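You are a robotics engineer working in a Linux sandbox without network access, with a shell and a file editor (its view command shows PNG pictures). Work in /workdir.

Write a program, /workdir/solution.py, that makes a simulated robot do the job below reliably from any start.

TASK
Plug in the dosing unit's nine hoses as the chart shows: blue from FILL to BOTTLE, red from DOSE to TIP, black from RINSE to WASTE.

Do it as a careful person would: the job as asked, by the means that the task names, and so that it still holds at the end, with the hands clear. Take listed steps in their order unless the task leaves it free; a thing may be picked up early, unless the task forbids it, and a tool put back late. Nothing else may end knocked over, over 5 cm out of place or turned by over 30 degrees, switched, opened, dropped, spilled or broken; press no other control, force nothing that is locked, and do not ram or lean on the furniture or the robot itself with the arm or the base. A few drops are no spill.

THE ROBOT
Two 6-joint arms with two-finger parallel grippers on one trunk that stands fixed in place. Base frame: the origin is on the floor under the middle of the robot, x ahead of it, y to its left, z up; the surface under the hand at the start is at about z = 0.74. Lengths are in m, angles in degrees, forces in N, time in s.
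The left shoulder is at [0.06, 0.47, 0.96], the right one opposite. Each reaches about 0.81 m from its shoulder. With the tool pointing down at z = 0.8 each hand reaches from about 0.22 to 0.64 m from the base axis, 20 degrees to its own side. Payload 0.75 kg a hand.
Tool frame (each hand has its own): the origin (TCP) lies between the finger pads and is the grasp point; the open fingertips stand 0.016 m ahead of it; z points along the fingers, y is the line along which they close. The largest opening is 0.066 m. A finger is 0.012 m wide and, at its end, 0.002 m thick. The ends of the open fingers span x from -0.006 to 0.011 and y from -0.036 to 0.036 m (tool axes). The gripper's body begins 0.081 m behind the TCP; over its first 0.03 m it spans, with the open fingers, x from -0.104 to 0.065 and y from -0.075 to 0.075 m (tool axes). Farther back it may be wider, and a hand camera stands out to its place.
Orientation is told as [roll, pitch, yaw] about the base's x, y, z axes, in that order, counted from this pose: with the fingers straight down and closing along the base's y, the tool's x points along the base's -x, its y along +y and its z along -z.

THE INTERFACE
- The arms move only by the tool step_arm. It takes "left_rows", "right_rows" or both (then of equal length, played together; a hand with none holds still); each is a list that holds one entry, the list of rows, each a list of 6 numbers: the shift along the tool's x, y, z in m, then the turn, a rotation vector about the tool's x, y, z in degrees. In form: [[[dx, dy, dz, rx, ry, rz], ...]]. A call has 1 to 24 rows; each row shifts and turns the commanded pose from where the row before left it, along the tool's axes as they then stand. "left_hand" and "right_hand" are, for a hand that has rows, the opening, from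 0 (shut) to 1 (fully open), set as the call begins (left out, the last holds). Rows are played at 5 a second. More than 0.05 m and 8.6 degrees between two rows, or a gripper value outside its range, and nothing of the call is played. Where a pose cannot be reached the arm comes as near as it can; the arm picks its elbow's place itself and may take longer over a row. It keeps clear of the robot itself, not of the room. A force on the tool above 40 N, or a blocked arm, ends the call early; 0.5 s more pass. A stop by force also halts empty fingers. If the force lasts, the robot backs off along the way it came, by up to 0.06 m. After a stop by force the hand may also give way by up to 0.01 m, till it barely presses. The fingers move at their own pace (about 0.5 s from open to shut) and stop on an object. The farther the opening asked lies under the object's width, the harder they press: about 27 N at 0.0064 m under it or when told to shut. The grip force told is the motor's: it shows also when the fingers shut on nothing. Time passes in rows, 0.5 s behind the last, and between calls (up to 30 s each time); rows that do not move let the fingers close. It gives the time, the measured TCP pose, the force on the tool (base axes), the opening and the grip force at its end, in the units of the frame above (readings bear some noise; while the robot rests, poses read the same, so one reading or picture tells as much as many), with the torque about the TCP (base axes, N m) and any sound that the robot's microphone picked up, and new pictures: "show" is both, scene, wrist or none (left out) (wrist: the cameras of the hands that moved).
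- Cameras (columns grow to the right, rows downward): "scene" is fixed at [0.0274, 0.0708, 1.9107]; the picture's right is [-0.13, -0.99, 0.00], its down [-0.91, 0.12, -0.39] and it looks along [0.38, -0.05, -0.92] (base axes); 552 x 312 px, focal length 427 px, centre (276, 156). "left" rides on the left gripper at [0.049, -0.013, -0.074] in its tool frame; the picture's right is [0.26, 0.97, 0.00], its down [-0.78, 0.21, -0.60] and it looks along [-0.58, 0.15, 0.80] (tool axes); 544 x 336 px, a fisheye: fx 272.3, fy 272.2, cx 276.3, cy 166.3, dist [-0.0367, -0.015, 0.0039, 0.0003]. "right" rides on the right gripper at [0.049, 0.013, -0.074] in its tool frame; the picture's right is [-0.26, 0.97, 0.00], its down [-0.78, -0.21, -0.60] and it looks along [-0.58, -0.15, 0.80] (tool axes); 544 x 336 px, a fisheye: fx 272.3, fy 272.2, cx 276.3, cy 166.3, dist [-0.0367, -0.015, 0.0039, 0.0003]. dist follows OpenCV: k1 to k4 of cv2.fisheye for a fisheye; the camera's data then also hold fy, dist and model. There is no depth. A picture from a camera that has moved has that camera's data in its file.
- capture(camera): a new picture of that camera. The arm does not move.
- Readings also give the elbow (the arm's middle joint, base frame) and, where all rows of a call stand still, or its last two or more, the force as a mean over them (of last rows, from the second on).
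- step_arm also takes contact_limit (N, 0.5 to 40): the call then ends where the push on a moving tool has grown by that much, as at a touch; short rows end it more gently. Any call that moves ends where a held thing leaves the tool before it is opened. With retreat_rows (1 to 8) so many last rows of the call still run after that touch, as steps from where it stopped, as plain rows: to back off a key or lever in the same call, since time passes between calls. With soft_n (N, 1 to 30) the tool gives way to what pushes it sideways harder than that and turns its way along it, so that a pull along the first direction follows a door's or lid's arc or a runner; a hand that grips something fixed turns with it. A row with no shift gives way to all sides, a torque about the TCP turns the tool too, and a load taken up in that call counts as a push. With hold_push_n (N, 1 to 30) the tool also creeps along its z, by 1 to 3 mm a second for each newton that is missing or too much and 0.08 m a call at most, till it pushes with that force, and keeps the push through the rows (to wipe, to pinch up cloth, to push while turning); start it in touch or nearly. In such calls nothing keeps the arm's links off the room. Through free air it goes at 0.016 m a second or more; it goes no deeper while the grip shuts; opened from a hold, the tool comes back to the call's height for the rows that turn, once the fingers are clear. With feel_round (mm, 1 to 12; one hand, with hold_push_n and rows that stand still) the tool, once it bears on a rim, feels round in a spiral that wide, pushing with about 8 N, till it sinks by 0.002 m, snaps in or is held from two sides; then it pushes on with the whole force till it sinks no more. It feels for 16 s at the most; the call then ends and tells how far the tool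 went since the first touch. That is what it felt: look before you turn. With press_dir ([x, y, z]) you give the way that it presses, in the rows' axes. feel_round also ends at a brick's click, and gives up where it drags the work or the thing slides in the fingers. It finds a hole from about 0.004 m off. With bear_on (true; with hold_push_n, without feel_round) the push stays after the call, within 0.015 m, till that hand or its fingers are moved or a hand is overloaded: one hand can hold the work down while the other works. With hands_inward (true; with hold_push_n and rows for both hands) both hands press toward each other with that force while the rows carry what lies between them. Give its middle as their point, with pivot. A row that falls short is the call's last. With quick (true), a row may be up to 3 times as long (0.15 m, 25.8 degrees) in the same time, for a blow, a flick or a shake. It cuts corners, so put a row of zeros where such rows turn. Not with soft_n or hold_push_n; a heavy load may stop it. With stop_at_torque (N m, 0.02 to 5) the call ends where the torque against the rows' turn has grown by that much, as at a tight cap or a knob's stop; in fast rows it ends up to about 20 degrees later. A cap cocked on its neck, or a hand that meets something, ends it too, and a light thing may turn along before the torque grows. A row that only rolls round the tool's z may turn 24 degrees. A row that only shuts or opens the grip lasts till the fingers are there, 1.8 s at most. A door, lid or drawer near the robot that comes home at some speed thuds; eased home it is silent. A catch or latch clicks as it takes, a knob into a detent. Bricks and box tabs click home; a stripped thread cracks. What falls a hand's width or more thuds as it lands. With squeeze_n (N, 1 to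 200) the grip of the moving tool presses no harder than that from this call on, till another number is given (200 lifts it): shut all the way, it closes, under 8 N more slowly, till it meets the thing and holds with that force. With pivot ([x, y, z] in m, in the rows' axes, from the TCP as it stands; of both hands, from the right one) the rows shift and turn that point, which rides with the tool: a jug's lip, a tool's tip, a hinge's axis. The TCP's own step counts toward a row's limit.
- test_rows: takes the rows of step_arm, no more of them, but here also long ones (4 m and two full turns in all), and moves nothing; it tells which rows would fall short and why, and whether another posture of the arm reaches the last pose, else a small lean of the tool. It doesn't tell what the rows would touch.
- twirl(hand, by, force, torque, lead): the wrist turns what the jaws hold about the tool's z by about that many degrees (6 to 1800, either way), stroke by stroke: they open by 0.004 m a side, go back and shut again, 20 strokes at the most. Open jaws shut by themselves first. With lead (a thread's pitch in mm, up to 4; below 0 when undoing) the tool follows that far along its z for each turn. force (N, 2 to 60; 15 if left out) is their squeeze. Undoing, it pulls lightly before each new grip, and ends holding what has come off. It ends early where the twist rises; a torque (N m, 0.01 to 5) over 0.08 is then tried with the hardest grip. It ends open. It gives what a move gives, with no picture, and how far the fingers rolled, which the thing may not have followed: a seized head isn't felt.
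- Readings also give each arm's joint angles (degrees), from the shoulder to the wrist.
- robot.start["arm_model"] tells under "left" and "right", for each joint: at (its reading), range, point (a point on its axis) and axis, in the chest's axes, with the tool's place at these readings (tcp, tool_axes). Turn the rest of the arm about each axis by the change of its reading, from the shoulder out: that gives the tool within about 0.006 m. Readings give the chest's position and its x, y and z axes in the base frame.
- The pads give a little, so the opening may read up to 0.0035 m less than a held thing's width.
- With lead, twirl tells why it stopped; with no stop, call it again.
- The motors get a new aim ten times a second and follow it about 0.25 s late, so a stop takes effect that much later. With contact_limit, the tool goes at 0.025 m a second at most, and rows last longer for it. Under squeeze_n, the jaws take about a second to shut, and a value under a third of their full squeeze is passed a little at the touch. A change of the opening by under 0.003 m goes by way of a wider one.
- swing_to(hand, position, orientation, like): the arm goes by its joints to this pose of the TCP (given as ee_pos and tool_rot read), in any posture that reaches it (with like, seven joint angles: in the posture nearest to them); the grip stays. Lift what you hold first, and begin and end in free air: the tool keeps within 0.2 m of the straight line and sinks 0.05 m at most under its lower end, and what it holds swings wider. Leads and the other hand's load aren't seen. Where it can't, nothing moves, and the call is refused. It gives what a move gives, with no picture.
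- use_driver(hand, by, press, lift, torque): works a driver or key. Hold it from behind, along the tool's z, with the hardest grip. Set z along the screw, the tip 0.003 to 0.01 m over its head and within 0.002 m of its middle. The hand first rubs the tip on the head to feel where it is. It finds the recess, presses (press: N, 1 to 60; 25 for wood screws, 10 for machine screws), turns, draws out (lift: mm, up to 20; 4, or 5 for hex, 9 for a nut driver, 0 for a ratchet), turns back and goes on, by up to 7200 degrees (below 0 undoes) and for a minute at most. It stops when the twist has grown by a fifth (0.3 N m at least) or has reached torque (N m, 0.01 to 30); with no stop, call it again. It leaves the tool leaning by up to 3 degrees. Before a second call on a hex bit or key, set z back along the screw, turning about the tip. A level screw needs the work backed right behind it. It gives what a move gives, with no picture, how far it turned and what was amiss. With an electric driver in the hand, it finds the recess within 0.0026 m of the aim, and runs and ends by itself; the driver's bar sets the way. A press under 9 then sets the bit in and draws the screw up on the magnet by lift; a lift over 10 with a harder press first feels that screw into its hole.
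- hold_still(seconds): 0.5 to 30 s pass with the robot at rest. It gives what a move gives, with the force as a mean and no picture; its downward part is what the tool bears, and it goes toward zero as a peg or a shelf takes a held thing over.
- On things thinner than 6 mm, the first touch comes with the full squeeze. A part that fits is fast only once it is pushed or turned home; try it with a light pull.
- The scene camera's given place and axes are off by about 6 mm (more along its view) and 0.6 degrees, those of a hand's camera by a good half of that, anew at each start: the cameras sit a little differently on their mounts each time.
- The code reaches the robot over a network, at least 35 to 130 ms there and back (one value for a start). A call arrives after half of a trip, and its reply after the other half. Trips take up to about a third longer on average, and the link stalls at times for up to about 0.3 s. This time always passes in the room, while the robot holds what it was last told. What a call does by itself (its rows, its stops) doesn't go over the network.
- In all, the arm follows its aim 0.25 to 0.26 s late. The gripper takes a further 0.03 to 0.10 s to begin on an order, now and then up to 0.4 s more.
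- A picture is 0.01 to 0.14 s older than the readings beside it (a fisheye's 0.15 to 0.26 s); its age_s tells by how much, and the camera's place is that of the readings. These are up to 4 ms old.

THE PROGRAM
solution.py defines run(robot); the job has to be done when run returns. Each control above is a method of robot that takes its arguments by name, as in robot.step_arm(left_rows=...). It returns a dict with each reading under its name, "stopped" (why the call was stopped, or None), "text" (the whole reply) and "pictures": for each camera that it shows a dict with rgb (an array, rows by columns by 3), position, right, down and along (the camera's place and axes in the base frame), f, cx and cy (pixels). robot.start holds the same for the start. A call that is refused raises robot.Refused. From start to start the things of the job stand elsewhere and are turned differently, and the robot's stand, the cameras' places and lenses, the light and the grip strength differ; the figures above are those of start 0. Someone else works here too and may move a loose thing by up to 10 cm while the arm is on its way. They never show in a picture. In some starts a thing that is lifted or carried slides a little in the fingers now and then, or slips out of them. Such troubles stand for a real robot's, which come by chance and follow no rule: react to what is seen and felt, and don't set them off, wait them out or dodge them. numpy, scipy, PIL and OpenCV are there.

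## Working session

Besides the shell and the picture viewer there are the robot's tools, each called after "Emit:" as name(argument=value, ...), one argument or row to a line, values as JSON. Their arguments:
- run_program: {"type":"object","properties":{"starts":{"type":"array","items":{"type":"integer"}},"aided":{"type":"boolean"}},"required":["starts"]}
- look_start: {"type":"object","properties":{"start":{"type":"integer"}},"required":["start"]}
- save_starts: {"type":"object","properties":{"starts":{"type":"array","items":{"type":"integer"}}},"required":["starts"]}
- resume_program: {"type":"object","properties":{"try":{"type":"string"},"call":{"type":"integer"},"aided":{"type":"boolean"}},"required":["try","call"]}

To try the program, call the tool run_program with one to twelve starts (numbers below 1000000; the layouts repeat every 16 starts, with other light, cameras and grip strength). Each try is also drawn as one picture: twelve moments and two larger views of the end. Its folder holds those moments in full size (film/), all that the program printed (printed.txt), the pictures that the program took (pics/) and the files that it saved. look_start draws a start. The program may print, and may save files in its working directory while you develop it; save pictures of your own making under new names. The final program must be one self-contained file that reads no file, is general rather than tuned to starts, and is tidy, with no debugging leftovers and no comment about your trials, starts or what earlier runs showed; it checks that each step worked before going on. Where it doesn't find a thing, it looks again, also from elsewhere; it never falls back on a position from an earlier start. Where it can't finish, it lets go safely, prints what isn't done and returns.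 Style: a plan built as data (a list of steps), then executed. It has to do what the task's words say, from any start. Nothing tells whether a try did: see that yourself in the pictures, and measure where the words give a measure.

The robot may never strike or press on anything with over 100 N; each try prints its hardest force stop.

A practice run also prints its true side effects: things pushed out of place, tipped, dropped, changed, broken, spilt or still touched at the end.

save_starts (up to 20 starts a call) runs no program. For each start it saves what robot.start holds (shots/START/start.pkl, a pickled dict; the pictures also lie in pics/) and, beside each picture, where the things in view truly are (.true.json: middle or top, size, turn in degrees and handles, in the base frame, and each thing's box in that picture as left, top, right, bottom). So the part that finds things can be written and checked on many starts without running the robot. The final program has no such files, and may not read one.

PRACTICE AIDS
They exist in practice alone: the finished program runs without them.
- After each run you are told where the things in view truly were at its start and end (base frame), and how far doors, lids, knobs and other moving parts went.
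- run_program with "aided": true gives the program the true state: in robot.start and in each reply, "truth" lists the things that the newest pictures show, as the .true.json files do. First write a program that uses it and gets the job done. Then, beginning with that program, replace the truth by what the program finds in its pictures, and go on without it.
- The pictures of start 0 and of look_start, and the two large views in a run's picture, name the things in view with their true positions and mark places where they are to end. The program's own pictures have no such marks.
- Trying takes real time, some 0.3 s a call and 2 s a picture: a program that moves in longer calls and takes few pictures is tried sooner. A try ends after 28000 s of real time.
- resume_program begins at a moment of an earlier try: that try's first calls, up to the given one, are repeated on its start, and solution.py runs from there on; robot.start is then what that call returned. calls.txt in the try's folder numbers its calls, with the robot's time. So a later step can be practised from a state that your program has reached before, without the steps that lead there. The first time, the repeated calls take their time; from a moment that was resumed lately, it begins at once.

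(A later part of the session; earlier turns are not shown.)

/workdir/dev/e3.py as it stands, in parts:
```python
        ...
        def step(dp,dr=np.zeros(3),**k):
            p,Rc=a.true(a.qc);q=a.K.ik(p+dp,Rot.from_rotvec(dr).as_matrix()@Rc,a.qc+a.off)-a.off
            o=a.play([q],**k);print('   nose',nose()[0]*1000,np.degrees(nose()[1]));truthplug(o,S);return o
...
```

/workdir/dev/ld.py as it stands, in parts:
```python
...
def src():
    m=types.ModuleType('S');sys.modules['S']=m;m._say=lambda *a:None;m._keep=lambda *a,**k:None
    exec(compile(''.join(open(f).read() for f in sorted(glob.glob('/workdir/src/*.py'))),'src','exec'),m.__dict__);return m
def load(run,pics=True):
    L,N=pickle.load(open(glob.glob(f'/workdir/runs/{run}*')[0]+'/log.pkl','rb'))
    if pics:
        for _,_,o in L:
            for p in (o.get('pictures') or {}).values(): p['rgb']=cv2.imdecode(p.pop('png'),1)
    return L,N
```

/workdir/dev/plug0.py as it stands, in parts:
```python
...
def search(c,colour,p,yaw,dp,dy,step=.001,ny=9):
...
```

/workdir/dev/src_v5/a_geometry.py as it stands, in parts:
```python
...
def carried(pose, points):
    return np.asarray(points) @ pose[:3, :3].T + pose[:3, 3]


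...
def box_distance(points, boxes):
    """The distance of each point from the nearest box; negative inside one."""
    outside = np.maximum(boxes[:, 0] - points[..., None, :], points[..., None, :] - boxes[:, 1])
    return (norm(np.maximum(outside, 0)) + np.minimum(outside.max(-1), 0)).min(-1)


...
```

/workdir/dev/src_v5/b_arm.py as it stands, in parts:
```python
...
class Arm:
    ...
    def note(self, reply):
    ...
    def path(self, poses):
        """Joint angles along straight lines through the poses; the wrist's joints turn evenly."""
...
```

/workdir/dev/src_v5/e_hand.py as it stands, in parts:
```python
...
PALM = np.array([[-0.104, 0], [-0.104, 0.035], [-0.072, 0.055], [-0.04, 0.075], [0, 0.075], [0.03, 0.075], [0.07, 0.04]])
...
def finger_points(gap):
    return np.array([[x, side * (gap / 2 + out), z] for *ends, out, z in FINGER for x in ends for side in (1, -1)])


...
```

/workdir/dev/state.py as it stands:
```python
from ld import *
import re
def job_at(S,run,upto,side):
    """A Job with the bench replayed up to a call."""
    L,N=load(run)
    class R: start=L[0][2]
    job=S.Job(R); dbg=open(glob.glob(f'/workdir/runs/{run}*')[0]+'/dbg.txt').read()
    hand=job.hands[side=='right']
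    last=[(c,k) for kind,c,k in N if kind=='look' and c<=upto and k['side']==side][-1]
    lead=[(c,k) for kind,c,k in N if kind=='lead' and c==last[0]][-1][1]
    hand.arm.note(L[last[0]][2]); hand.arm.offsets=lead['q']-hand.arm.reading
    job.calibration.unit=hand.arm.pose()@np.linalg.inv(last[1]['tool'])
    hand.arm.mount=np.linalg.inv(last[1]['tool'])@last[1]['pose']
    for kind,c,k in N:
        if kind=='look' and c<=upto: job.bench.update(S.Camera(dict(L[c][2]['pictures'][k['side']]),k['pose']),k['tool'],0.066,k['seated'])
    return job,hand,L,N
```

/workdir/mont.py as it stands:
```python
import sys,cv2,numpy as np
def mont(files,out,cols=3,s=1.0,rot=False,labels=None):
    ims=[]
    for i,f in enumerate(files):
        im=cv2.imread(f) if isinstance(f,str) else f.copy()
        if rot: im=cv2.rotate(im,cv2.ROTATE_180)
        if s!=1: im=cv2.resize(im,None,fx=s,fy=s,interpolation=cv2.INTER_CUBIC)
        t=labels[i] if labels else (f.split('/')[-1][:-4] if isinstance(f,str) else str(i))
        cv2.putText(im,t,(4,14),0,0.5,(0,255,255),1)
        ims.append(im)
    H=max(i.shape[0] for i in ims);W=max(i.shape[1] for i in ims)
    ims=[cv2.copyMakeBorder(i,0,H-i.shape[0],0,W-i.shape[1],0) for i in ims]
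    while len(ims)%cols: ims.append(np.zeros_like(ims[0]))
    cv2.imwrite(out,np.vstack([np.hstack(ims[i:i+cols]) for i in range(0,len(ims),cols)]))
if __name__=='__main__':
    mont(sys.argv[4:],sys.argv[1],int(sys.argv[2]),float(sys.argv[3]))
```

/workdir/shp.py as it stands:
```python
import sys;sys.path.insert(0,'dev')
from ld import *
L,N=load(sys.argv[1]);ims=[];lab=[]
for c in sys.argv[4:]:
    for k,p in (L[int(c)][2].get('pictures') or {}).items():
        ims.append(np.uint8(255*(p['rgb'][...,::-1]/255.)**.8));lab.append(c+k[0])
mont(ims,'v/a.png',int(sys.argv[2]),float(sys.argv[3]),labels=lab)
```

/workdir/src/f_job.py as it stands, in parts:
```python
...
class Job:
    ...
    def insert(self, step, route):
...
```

View /workdir/v/a.png

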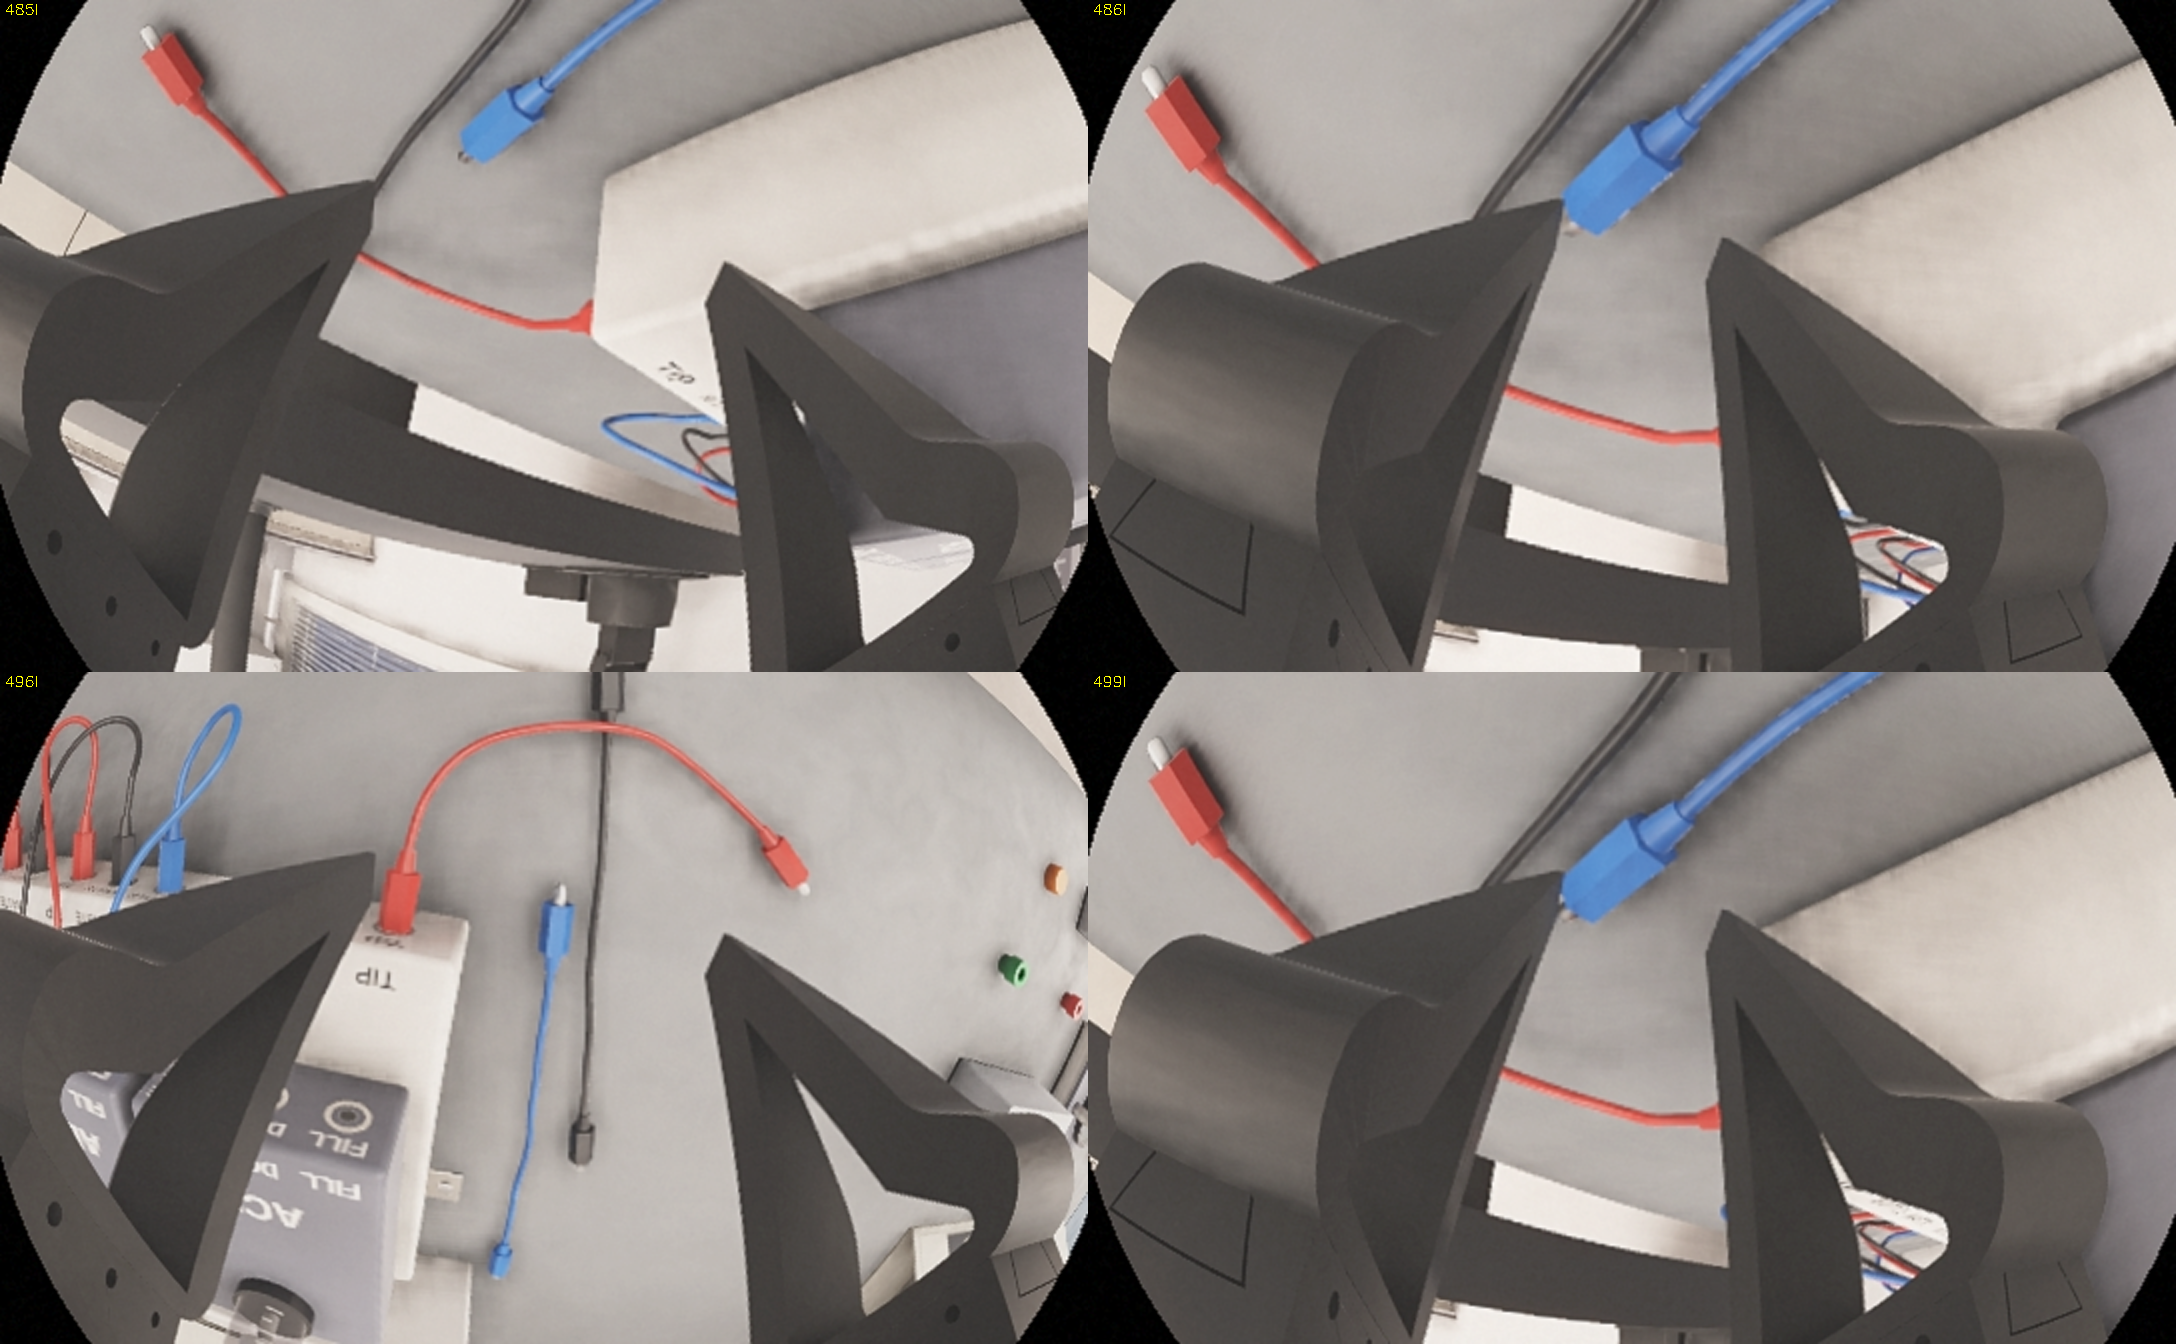

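```bash
cd /workdir && cat dev/ld.py && cat > t53.py <<'E'
import sys;sys.path.insert(0,'dev')
from state import *
S=src()
job,hand,L,N=job_at(S,'023_start62',486,'left')
from scipy.spatial import ConvexHull
pts=np.array([[x,y,z] for x in np.arange(-0.104,0.066,0.004) for y in np.arange(-0.075,0.076,0.005) for z in (-0.081,)])
poly=np.vstack([S.PALM,S.PALM[::-1]*[1,-1]]).astype(np.float32)
ins=np.array([cv2.pointPolygonTest(poly*1000,(float(p[0]*1000),float(p[1]*1000)),True)>-0.5 for p in pts])
for c in (485,486,487,488,489,499,500,501,502):
    hand.arm.note(L[c][2]); T=hand.tool
    out=[]
    for name,P in (('fingers',S.finger_points(hand.arm.gap)),('hull',S.HULL),('palm',pts[ins]),('rect',pts)):
        d=S.box_distance(S.carried(T,P),S.UNIT_BOXES); i=d.argmin(); out.append((name,round(d[i]*1000,1),np.round(P[i]*1000),np.round(S.carried(T,P[i])*1000)))
    print(c,np.round(T[:3,3]*1000),hand.arm.force,*out,sep='\n    ')
E
python3 t53.py; python3 shp.py 023_start38 3 1.3 559 560 569 570 571 579
```

```text
import pickle,cv2,sys,glob,numpy as np,types
np.set_printoptions(linewidth=220,suppress=True,precision=2)
sys.path.insert(0,'/workdir')
from mont import mont
def src():
    m=types.ModuleType('S');sys.modules['S']=m;m._say=lambda *a:None;m._keep=lambda *a,**k:None
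    exec(compile(''.join(open(f).read() for f in sorted(glob.glob('/workdir/src/*.py'))),'src','exec'),m.__dict__);return m
def load(run,pics=True):
    L,N=pickle.load(open(glob.glob(f'/workdir/runs/{run}*')[0]+'/log.pkl','rb'))
    if pics:
        for _,_,o in L:
            for p in (o.get('pictures') or {}).values(): p['rgb']=cv2.imdecode(p.pop('png'),1)
    return L,N
485
    [ 34. 227.  49.]
    [ 2.4 -0.7  2.8]
    ('fingers', np.float64(12.6), array([-15.,  56., -32.]), array([ 67., 181.,  84.]))
    ('hull', np.float64(41.4), array([ 30.,  75., -81.]), array([129., 202., 107.]))
    ('palm', np.float64(40.7), array([ 20.,  75., -81.]), array([121., 197., 112.]))
    ('rect', np.float64(40.7), array([ 20.,  75., -81.]), array([121., 197., 112.]))
486
    [  2. 219.   7.]
    [-7.9  7.8 14.8]
    ('fingers', np.float64(12.3), array([-12.,  31., -20.]), array([ 15., 191.,  31.]))
    ('hull', np.float64(4.7), array([  0.,  75., -81.]), array([ 64., 172.,  85.]))
    ('palm', np.float64(4.7), array([  0.,  75., -81.]), array([ 64., 172.,  85.]))
    ('rect', np.float64(4.7), array([  0.,  75., -81.]), array([ 64., 172.,  85.]))
487
    [  3. 218.   6.]
    [-6.4  7.5 24.1]
    ('fingers', np.float64(11.8), array([-12.,  31., -20.]), array([ 15., 190.,  30.]))
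    ('hull', np.float64(4.8), array([  0.,  75., -81.]), array([ 64., 172.,  85.]))
    ('palm', np.float64(4.8), array([  0.,  75., -81.]), array([ 64., 172.,  85.]))
    ('rect', np.float64(4.8), array([  0.,  75., -81.]), array([ 64., 172.,  85.]))
488
    [  3. 218.   5.]
    [-7.3  9.1 30.6]
    ('fingers', np.float64(11.0), array([-12.,  31., -20.]), array([ 15., 190.,  30.]))
    ('hull', np.float64(4.6), array([  0.,  75., -81.]), array([ 64., 172.,  85.]))
    ('palm', np.float64(4.6), array([  0.,  75., -81.]), array([ 64., 172.,  85.]))
    ('rect', np.float64(4.6), array([  0.,  75., -81.]), array([ 64., 172.,  85.]))
489
    [  2. 218.   6.]
    [-4.  3.  1.]
    ('fingers', np.float64(11.3), array([-12.,  31., -20.]), array([ 15., 190.,  30.]))
    ('hull', np.float64(4.8), array([  0.,  75., -81.]), array([ 64., 172.,  85.]))
    ('palm', np.float64(4.8), array([  0.,  75., -81.]), array([ 64., 172.,  85.]))
    ('rect', np.float64(4.8), array([  0.,  75., -81.]), array([ 64., 172.,  85.]))
499
    [  6. 222.   7.]
    [-2.3  3.4 11.8]
    ('fingers', np.float64(15.4), array([-12.,  31., -20.]), array([ 19., 194.,  31.]))
    ('hull', np.float64(8.5), array([  0.,  75., -81.]), array([ 69., 177.,  85.]))
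    ('palm', np.float64(7.0), array([ -8.,  75., -81.]), array([ 63., 173.,  88.]))
    ('rect', np.float64(7.0), array([ -8.,  75., -81.]), array([ 63., 173.,  88.]))
500
    [  6. 221.   6.]
    [ 1.6  2.7 19.1]
    ('fingers', np.float64(14.9), array([-12.,  31., -20.]), array([ 20., 194.,  30.]))
    ('hull', np.float64(9.0), array([  0.,  75., -81.]), array([ 69., 177.,  85.]))
    ('palm', np.float64(7.3), array([ -8.,  75., -81.]), array([ 63., 173.,  88.]))
    ('rect', np.float64(7.3), array([ -8.,  75., -81.]), array([ 63., 173.,  88.]))
501
    [  6. 221.   6.]
    [-0.7  5.  26.8]
    ('fingers', np.float64(14.7), array([-12.,  31., -20.]), array([ 20., 193.,  30.]))
    ('hull', np.float64(9.0), array([  0.,  75., -81.]), array([ 69., 177.,  85.]))
    ('palm', np.float64(7.2), array([ -8.,  75., -81.]), array([ 63., 173.,  88.]))
    ('rect', np.float64(7.2), array([ -8.,  75., -81.]), array([ 63., 173.,  88.]))
502
    [  5. 221.   7.]
    [-7.3 10.9 34. ]
    ('fingers', np.float64(14.5), array([-12.,  31., -20.]), array([ 19., 193.,  31.]))
    ('hull', np.float64(9.0), array([  0.,  75., -81.]), array([ 69., 177.,  86.]))
    ('palm', np.float64(7.3), array([ -8.,  75., -81.]), array([ 63., 173.,  88.]))
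    ('rect', np.float64(7.3), array([ -8.,  75., -81.]), array([ 63., 173.,  88.]))
```

View /workdir/v/a.png

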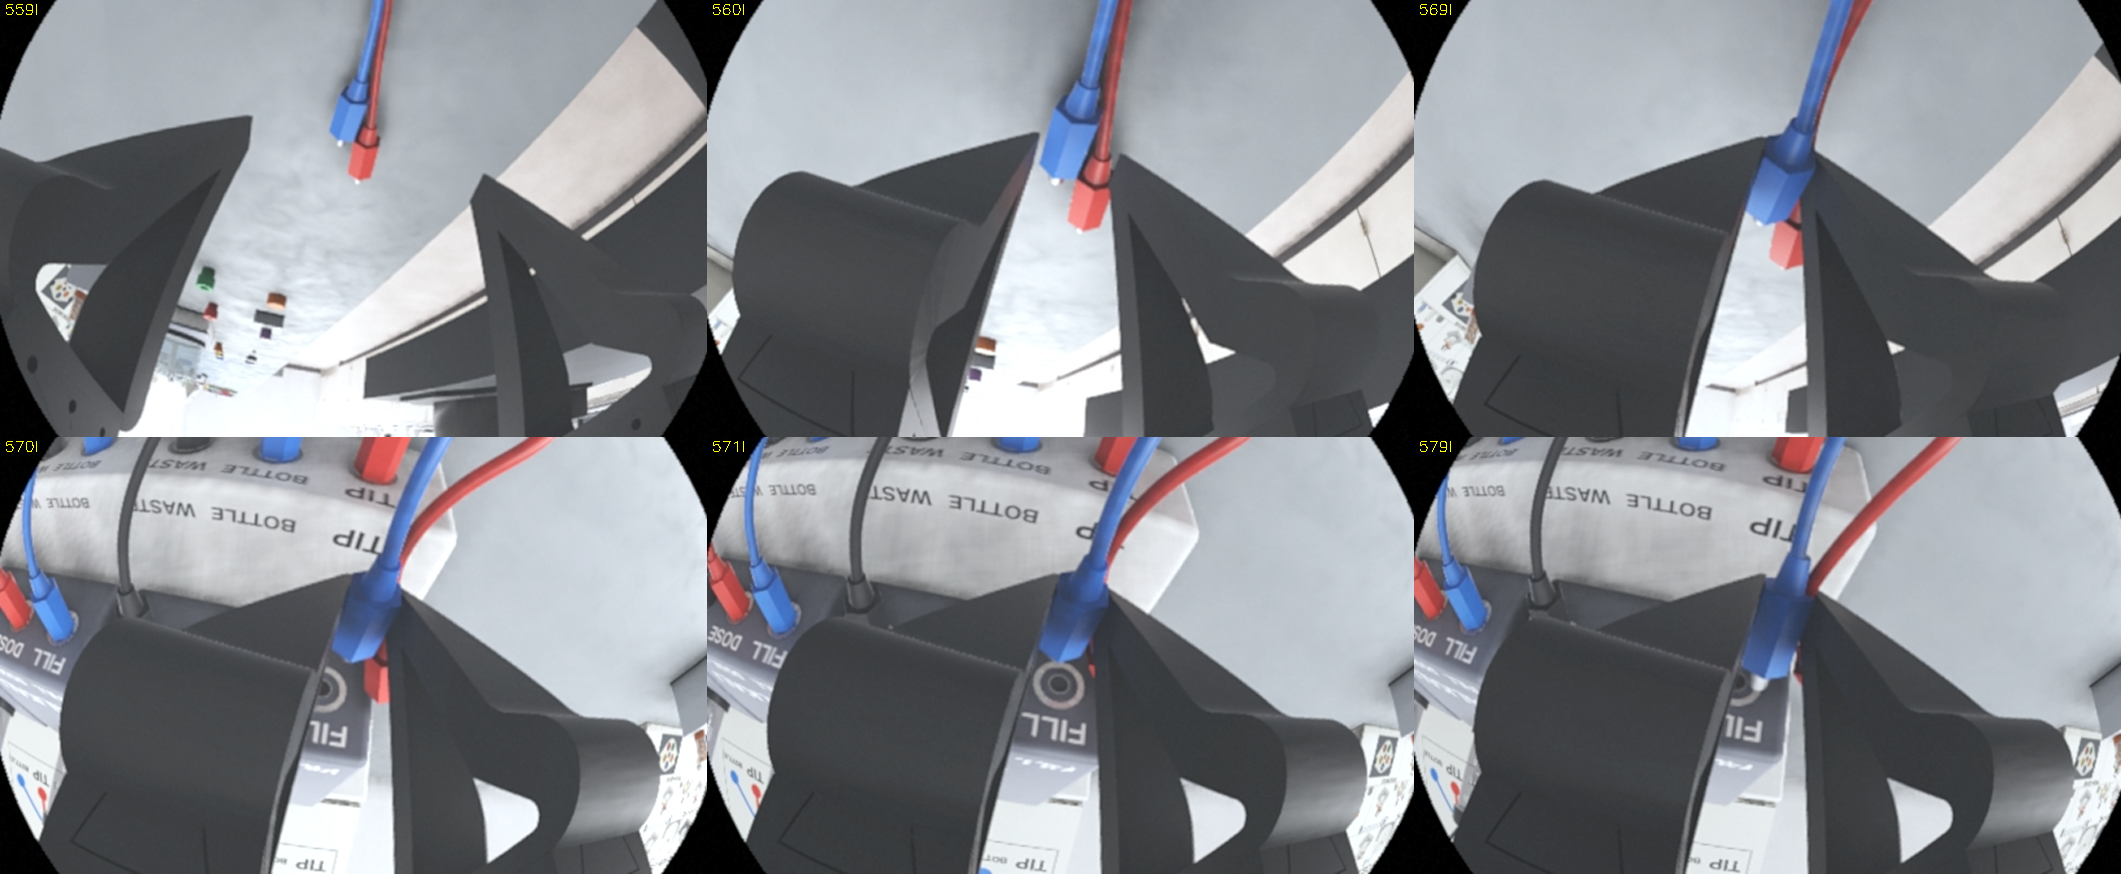

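```bash
cd /workdir && ls runs | tr '\n' ' '; echo; grep -H "landing" runs/023_start38*/dbg.txt | cut -c1-260; cat > t54.py <<'E'
import sys,re,glob;sys.path.insert(0,'dev')
from ld import *
n=0;F=[]
for d in sorted(glob.glob('runs/0[12]*')):
    try: txt=open(d+'/dbg.txt').read().splitlines()
    except: continue
    run=d.split('/')[1]
    if run<'018': continue
    L,N=load(run,False)
    hov=None;step=None
    for l in txt:
        if '=====' in l: step=l.split('=====')[1].strip()
        if ' hover ' in l: hov=l
        if 'relocate' in l:
            c=int(l[1:].split()[0]); n+=1
            side=step.split()[-1]
            F.append((L[c][2][side+'_ft_force'][2],max(L[k][2][side+'_ft_force'][2] for k in (c,c+1)),run,c))
            m=re.search(r'cost ([\d.]+) gap ([\d.]+)',hov)
            if m and float(m[2])<=22.01: print(run,c,step,hov.split('hover')[1])
print(n); F.sort(key=lambda f:f[1]); print(F[-14:])
E
python3 t54.py
```

```text
002_start11 003_start0 004_start0 005_start0 005_start16 006_start0 007_start0 008_start0 009_start0 010_start2 010_start5 011_start2 011_start5 012_start0 013_start0 014_start16 014_start18 014_start2 014_start5 015_start1 015_start3 016_start4 016_start6 017_start10 017_start7 017_start8 017_start9 018_start11 018_start12 018_start13 018_start14 018_start15 018_start17 018_start8 018_start9 019_start24 019_start25 019_start27 019_start28 019_start29 019_start31 020_start0 020_start1 021_start33 021_start34 021_start35 021_start37 021_start41 021_start42 021_start44 021_start46 022_start37 022_start46 023_start38 023_start39 023_start40 023_start43 023_start45 023_start47 023_start48 023_start52 023_start53 023_start62 
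runs/023_start38/dbg.txt:[38 114.6] landing 1.0 64.0 [-129.76  200.15  -28.  ] [2.61 1.41 1.22 1.06 1.   1.08 1.25 1.45 1.8  2.17 2.24 2.08]
runs/023_start38/dbg.txt:[104 224.1] landing 0.21 76.0 [ -99.48 -207.    -28.  ] [1.61 1.42 1.21 1.01 0.81 0.61 0.41 0.21 0.21 0.41 0.6  0.79]
runs/023_start38/dbg.txt:[146 285.3] landing 0.77 52.0 [-158.27 -148.15  -28.  ] [0.86 0.77 0.85 1.28 2.36 3.78 4.68 4.61 3.73]
runs/023_start38/dbg.txt:[242 426.4] landing 0.21 92.0 [ -61.62 -315.05  -28.  ] [2.29 2.09 1.9  1.71 1.53 1.35 1.17 1.03 0.86 0.66 0.44 0.21 0.36 0.52]
runs/023_start38/dbg.txt:[274 483.8] landing 1.09 60.0 [-139.61 -277.37  -28.  ] [1.53 1.35 1.19 1.09 1.14 1.46 2.09 2.88 3.92 4.36 3.9  2.91 2.04 1.63]
runs/023_start38/dbg.txt:[309 540.8] landing 1.46 48.0 [-166.87 -221.77  -28.  ] [1.46 2.23 3.3  4.32 5.07 5.09 4.8  4.38 3.73 2.93 2.29 1.98 1.98 2.12]
runs/023_start38/dbg.txt:[432 725.5] landing 0.27 92.0 [-61.62 315.05 -28.  ] [2.43 2.19 1.94 1.7  1.49 1.29 1.1  0.91 0.72 0.55 0.39 0.27 0.61 1.03]
runs/023_start38/dbg.txt:[466 782.6] landing 1.26 56.0 [-149.15  271.36  -28.  ] [1.53 1.37 1.26 1.28 1.52 2.14 3.12 4.25 5.48 5.99 5.62 4.52 3.43 2.64]
runs/023_start38/dbg.txt:[499 833.2] landing 1.8 48.0 [-166.87  221.77  -28.  ] [1.8  2.86 3.94 4.49 4.7  4.72 4.89 4.9  4.42 3.5  2.63 2.14 2.03 2.13]
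runs/023_start38/dbg.txt:[676 1247.9] landing 0.14 72.0 [-109.58  287.97  -28.  ] [1.15 0.95 0.75 0.55 0.35 0.14 0.14 0.34 0.54 0.74 0.94 1.14 1.35 1.55]
runs/023_start38/dbg.txt:[726 1467.1] landing 0.14 72.0 [-109.58  287.97  -28.  ] [1.14 0.94 0.74 0.55 0.35 0.14 0.14 0.34 0.54 0.74 0.94 1.14 1.35 1.55]
runs/023_start38/dbg.txt:[775 1684.3] landing 0.14 72.0 [-109.58  287.97  -28.  ] [1.14 0.94 0.74 0.54 0.34 0.14 0.14 0.34 0.54 0.74 0.94 1.14 1.35 1.55]
runs/023_start38/dbg.txt:[824 1901.0] landing 0.14 72.0 [-109.58  287.97  -28.  ] [1.14 0.94 0.74 0.54 0.34 0.14 0.14 0.34 0.54 0.74 0.94 1.14 1.35 1.55]
019_start24 516 blue hose into ACID BOTTLE left  [176.09 253.68 -28.  ] 15.5 pitch 0.64 cost 1.49 gap 22.0
019_start25 71 blue hose into ALKALI FILL left  [-91.24 220.48 -28.  ] 81.23 pitch 0.44 cost 0.97 gap 22.0
019_start25 194 red hose into ALKALI DOSE right  [ -95.71 -215.91  -28.  ] -75.19 pitch 0.23 cost 1.14 gap 22.0
019_start25 257 blue hose into HARDNESS BOTTLE right  [-154.04 -292.67  -28.  ] -165.17 pitch 0.81 cost 1.65 gap 22.0
019_start25 289 red hose into HARDNESS TIP right  [-138.81 -204.56  -28.  ] -175.68 pitch 0.42 cost 1.82 gap 22.0
019_start25 402 red hose into HARDNESS DOSE right  [-144.76 -278.9   -28.  ] -102.85 pitch 0.31 cost 1.3 gap 22.0
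019_start25 474 red hose into ACID TIP left  [202.33 250.28 -28.  ] 11.56 pitch 0.25 cost 2.01 gap 22.0
019_start25 511 blue hose into ACID BOTTLE left  [122.7  245.78 -28.  ] 8.95 pitch 0.23 cost 1.69 gap 22.0
019_start25 586 black hose into ACID RINSE left  [-71.23 254.15 -28.  ] 63.7 pitch 0.0 cost 1.79 gap 22.0
019_start27 170 red hose into ALKALI DOSE right  [-138.79 -197.32  -28.  ] -95.67 pitch 0.08 cost 1.7 gap 22.0
019_start27 265 red hose into HARDNESS TIP right  [ 169.17 -243.78  -28.  ] -4.7 pitch 0.46 cost 1.69 gap 22.0
019_start27 464 blue hose into ACID BOTTLE left  [149.48 248.43 -28.  ] 21.92 pitch 0.94 cost 2.41 gap 22.0
019_start28 187 red hose into ALKALI DOSE right  [-103.54 -210.27  -28.  ] -83.68 pitch 0.29 cost 1.3 gap 22.0
019_start28 220 black hose into ALKALI RINSE right  [ -92.08 -183.26  -28.  ] -69.75 pitch 0.0 cost 1.8 gap 22.0
019_start28 357 blue hose into HARDNESS FILL right  [  57.46 -225.67  -28.  ] 13.01 pitch 0.71 cost 1.65 gap 22.0
019_start28 379 blue hose into HARDNESS FILL right  [ -98.19 -307.9   -28.  ] -73.91 pitch 0.25 cost 1.74 gap 22.0
019_start28 388 blue hose into HARDNESS FILL right  [ -92.82 -304.05  -28.  ] -68.73 pitch 0.4 cost 2.67 gap 22.0
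019_start28 397 red hose into HARDNESS DOSE right  [ -84.92 -284.63  -28.  ] -68.68 pitch 0.22 cost 4.01 gap 22.0
019_start28 491 red hose into ACID TIP left  [-118.59  326.34  -28.  ] -176.02 pitch 0.46 cost 1.79 gap 22.0
019_start28 564 black hose into ACID WASTE left  [-148.89  269.41  -28.  ] 148.88 pitch 0.94 cost 1.88 gap 22.0
019_start28 611 black hose into ACID RINSE left  [-67.09 260.54 -28.  ] 60.47 pitch 0.0 cost 1.86 gap 22.0
019_start28 630 black hose into ACID RINSE left  [-74.23 264.08 -28.  ] 74.81 pitch 0.0 cost 1.35 gap 22.0
019_start29 566 red hose into ACID DOSE left  [-113.72  321.97  -28.  ] 79.82 pitch 1.62 cost 1.72 gap 22.0
019_start31 423 red hose into ACID TIP left  [191.92 260.66 -28.  ] 24.26 pitch 0.3 cost 1.61 gap 22.0
019_start31 461 blue hose into ACID BOTTLE left  [-177.79  380.31  -28.  ] -179.88 pitch 0.21 cost 1.53 gap 22.0
020_start0 320 black hose into ALKALI RINSE right  [-188.65 -119.95  -28.  ] -119.05 pitch 0.0 cost 1.83 gap 22.0
020_start0 763 black hose into ACID RINSE left  [-71.21 229.11 -28.  ] 67.71 pitch 0.54 cost 2.06 gap 22.0
020_start1 63 blue hose into ALKALI FILL left  [-83.7  216.13 -28.  ] 71.02 pitch 0.6 cost 1.1 gap 22.0
020_start1 79 blue hose into ALKALI FILL left  [-79.46 201.81 -28.  ] 68.15 pitch 0.0 cost 1.22 gap 22.0
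020_start1 178 red hose into ALKALI DOSE right  [ -97.74 -217.4   -28.  ] -77.34 pitch 0.27 cost 0.8 gap 22.0
020_start1 195 red hose into ALKALI DOSE right  [ -82.7 -194.1  -28. ] -64.83 pitch 0.66 cost 0.81 gap 22.0
020_start1 243 black hose into ALKALI RINSE right  [-169.16 -132.53  -28.  ] -108.17 pitch 0.1 cost 1.63 gap 22.0
020_start1 429 red hose into HARDNESS DOSE right  [-138.11 -280.    -28.  ] -96.7 pitch 0.0 cost 1.4 gap 22.0
020_start1 447 red hose into HARDNESS DOSE right  [-100.92 -279.03  -28.  ] -78.96 pitch 0.0 cost 1.37 gap 22.0
020_start1 568 blue hose into ACID BOTTLE left  [ 48.52 231.58 -28.  ] 11.98 pitch 0.96 cost 1.96 gap 22.0
020_start1 705 red hose into ACID DOSE left  [-15.46 287.19 -28.  ] 32.93 pitch 0.0 cost 1.72 gap 22.0
021_start33 63 blue hose into ALKALI FILL left  [-82.91 216.36 -28.  ] 74.23 pitch 0.46 cost 1.64 gap 22.0
021_start33 161 red hose into ALKALI DOSE right  [ -97.49 -218.61  -28.  ] -75.39 pitch 0.5 cost 1.12 gap 22.0
021_start33 256 red hose into HARDNESS TIP right  [  96.43 -255.44  -28.  ] -16.58 pitch 0.62 cost 1.58 gap 22.0
021_start33 357 red hose into HARDNESS DOSE right  [-144.79 -281.07  -28.  ] -102.9 pitch 0.0 cost 1.63 gap 22.0
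021_start33 525 black hose into ACID RINSE left  [-130.12  251.09  -28.  ] 93.13 pitch 0.14 cost 1.77 gap 22.0
021_start34 268 red hose into HARDNESS TIP right  [ -58.38 -441.67  -28.  ] 167.48 pitch 0.65 cost 1.88 gap 22.0
021_start34 308 black hose into HARDNESS WASTE right  [-115.39 -402.02  -28.  ] 177.86 pitch 0.25 cost 2.09 gap 22.0
021_start34 440 red hose into ACID TIP left  [-53.21 345.12 -28.  ] 147.46 pitch 1.62 cost 1.86 gap 22.0
021_start35 463 blue hose into ACID BOTTLE left  [-76.72 180.37 -28.  ] -160.27 pitch 0.0 cost 1.83 gap 22.0
021_start35 498 black hose into ACID WASTE left  [-46.6  276.21 -28.  ] -161.91 pitch 0.0 cost 1.74 gap 22.0
021_start37 66 blue hose into ALKALI FILL left  [-108.57  212.37  -28.  ] 80.77 pitch 0.46 cost 1.57 gap 22.0
021_start37 417 blue hose into ACID BOTTLE left  [-100.4   173.33  -28.  ] -162.65 pitch 0.0 cost 1.88 gap 22.0
021_start37 519 red hose into ACID DOSE left  [ 23.19 258.25 -28.  ] 6.48 pitch 0.45 cost 1.85 gap 22.0
021_start37 680 red hose into HARDNESS DOSE right  [-121.16 -287.17  -28.  ] -91.3 pitch 0.15 cost 1.15 gap 22.0
021_start41 272 red hose into HARDNESS TIP right  [-141.41 -202.96  -28.  ] -177.77 pitch 1.13 cost 1.83 gap 22.0
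021_start41 374 red hose into HARDNESS DOSE right  [-154.36 -273.43  -28.  ] -106.87 pitch 0.0 cost 1.6 gap 22.0
021_start41 435 red hose into ACID TIP left  [201.72 250.64 -28.  ] 11.03 pitch 0.81 cost 2.06 gap 22.0
021_start41 470 blue hose into ACID BOTTLE left  [121.91 246.26 -28.  ] 8.92 pitch 0.62 cost 1.78 gap 22.0
021_start42 275 red hose into HARDNESS TIP right  [ -55.89 -191.44  -28.  ] 170.04 pitch 0.0 cost 1.95 gap 22.0
021_start42 434 red hose into ACID TIP left  [148.93 246.17 -28.  ] -0.25 pitch 0.76 cost 1.6 gap 22.0
021_start42 567 red hose into ACID DOSE left  [ 42.88 247.72 -28.  ] -5.03 pitch 0.22 cost 1.77 gap 22.0
021_start44 229 black hose into ALKALI RINSE right  [-154.08 -159.02  -28.  ] -105.43 pitch 0.0 cost 1.26 gap 22.0
021_start44 268 blue hose into HARDNESS BOTTLE right  [ -73.4  -291.13  -28.  ] 173.42 pitch 0.31 cost 0.76 gap 22.0
021_start44 378 blue hose into HARDNESS FILL right  [  61.91 -239.1   -28.  ] 3.37 pitch 0.82 cost 1.45 gap 22.0
021_start44 473 red hose into ACID TIP left  [-116.39  321.96  -28.  ] -175.02 pitch 0.0 cost 1.73 gap 22.0
021_start44 618 red hose into ACID DOSE left  [ -2.03 291.65 -28.  ] 33.43 pitch 0.63 cost 1.83 gap 22.0
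021_start46 61 blue hose into ALKALI FILL left  [-82.4  212.25 -28.  ] 67.51 pitch 0.0 cost 1.08 gap 22.0
021_start46 203 black hose into ALKALI RINSE right  [-174.25 -149.15  -28.  ] -118.21 pitch 0.0 cost 3.29 gap 22.0
021_start46 214 black hose into ALKALI RINSE right  [-174.22 -147.49  -28.  ] -116.42 pitch 0.0 cost 3.29 gap 22.0
021_start46 304 black hose into ALKALI RINSE right  [-110.48 -174.23  -28.  ] -85.73 pitch 1.03 cost 1.71 gap 22.0
021_start46 526 red hose into ACID TIP left  [155.49 308.76 -28.  ] 0.36 pitch 0.77 cost 1.67 gap 22.0
021_start46 563 blue hose into ACID BOTTLE left  [ -7.17 219.83 -28.  ] -172.56 pitch 0.0 cost 2.67 gap 22.0
021_start46 664 black hose into ACID RINSE left  [-128.33  252.8   -28.  ] 93.19 pitch 0.0 cost 1.75 gap 22.0
022_start46 259 black hose into ALKALI RINSE right  [-171.49 -127.5   -28.  ] -82.02 pitch 0.57 cost 0.84 gap 22.0
022_start46 524 black hose into HARDNESS RINSE right  [-181.56 -225.46  -28.  ] -119.05 pitch 0.19 cost 1.04 gap 22.0
022_start46 786 blue hose into ACID FILL left  [-171.75  262.21  -28.  ] 112.03 pitch 0.56 cost 0.8 gap 22.0
023_start38 97 red hose into ALKALI TIP right  [-132.36 -129.41  -28.  ] 156.77 pitch 0.0 cost 1.76 gap 22.0
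023_start38 458 blue hose into ACID BOTTLE left  [-79.31 211.57 -28.  ] -171.48 pitch 0.16 cost 2.81 gap 22.0
023_start38 560 blue hose into ACID FILL left  [-137.7   283.25  -28.  ] 95.92 pitch 0.48 cost 1.68 gap 22.0
023_start39 552 blue hose into ACID FILL left  [-121.08  284.81  -28.  ] 88.6 pitch 0.61 cost 1.13 gap 22.0
023_start40 270 red hose into HARDNESS TIP right  [ 169.15 -346.48  -28.  ] -6.21 pitch 0.42 cost 2.63 gap 22.0
023_start43 438 red hose into ACID TIP left  [ 45.46 334.85 -28.  ] -6.59 pitch 0.4 cost 2.81 gap 22.0
023_start43 562 black hose into ACID RINSE left  [-72.24 253.51 -28.  ] 59.73 pitch 0.19 cost 1.85 gap 22.0
023_start47 264 red hose into HARDNESS TIP right  [ 205.7 -404.   -28. ] 24.03 pitch 0.07 cost 3.96 gap 22.0
023_start53 233 blue hose into HARDNESS BOTTLE right  [ -60.1  -270.15  -28.  ] 158.96 pitch 0.59 cost 3.11 gap 22.0
023_start62 69 blue hose into ALKALI FILL left  [-71.87 201.18 -28.  ] 63.05 pitch 0.08 cost 0.77 gap 22.0
023_start62 104 red hose into ALKALI TIP right  [-144.85 -146.89  -28.  ] 160.74 pitch 0.0 cost 2.14 gap 22.0
023_start62 388 red hose into HARDNESS DOSE right  [-146.09 -275.45  -28.  ] -101.23 pitch 0.0 cost 1.53 gap 22.0
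534
[(3.3, 4.6, '021_start35', 164), (2.9, 4.7, '022_start46', 632), (4.8, 4.8, '020_start1', 568), (2.8, 5.0, '021_start44', 238), (2.5, 6.4, '020_start0', 793), (2.8, 7.1, '021_start44', 229), (3.0, 8.6, '021_start37', 680), (2.6, 10.0, '021_start46', 203), (3.9, 12.4, '019_start28', 397), (2.7, 14.9, '021_start46', 214), (11.8, 19.1, '023_start62', 499), (14.8, 24.1, '023_start62', 486), (3.9, 28.3, '019_start28', 379), (2.1, 28.7, '019_start28', 388)]
```

```bash
cd /workdir && cat > t55.py <<'E'
import sys,re,glob;sys.path.insert(0,'dev')
from ld import *
tiles=[]
for d in sorted(glob.glob('runs/0[12]*')):
    run=d.split('/')[1]
    if run<'019': continue
    txt=open(d+'/dbg.txt').read().splitlines()
    L=None;hov=None;step=None;pend=None
    for l in txt:
        if '=====' in l: step=l.split('=====')[1].strip()
        if ' hover ' in l: hov=l
        if 'relocate' in l:
            c=int(l[1:].split()[0]); side=step.split()[-1]
            m=re.search(r'cost ([\d.]+) gap ([\d.]+)',hov)
            if m and float(m[2])<=22.01 and float(m[1])>1.45:
                if L is None: L,N=load(run)
                nxt=[k for k in range(c+1,min(c+20,len(L))) if L[k][2].get('pictures')][0]
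                ims=[L[k][2]['pictures'][side]['rgb'][0:230,190:370] if side=='left' else L[k][2]['pictures'][side]['rgb'][0:230,175:355] for k in (c,nxt)]
                t=np.hstack(ims).copy(); cv2.putText(t,f'{run[1:3]}s{run[9:]} {c} {step.split()[0]} {m[1]}',(2,222),0,0.5,(255,255,0),1); tiles.append(t)
print(len(tiles))
for part in range(0,len(tiles),30):
    T=tiles[part:part+30]; T+= [np.zeros_like(T[0])]*(-len(T)%6)
    cv2.imwrite(f'v/t{part//30}.png',np.vstack([np.hstack(T[i:i+6]) for i in range(0,len(T),6)])[...,::-1])
E
python3 t55.py
```

```text
62
```

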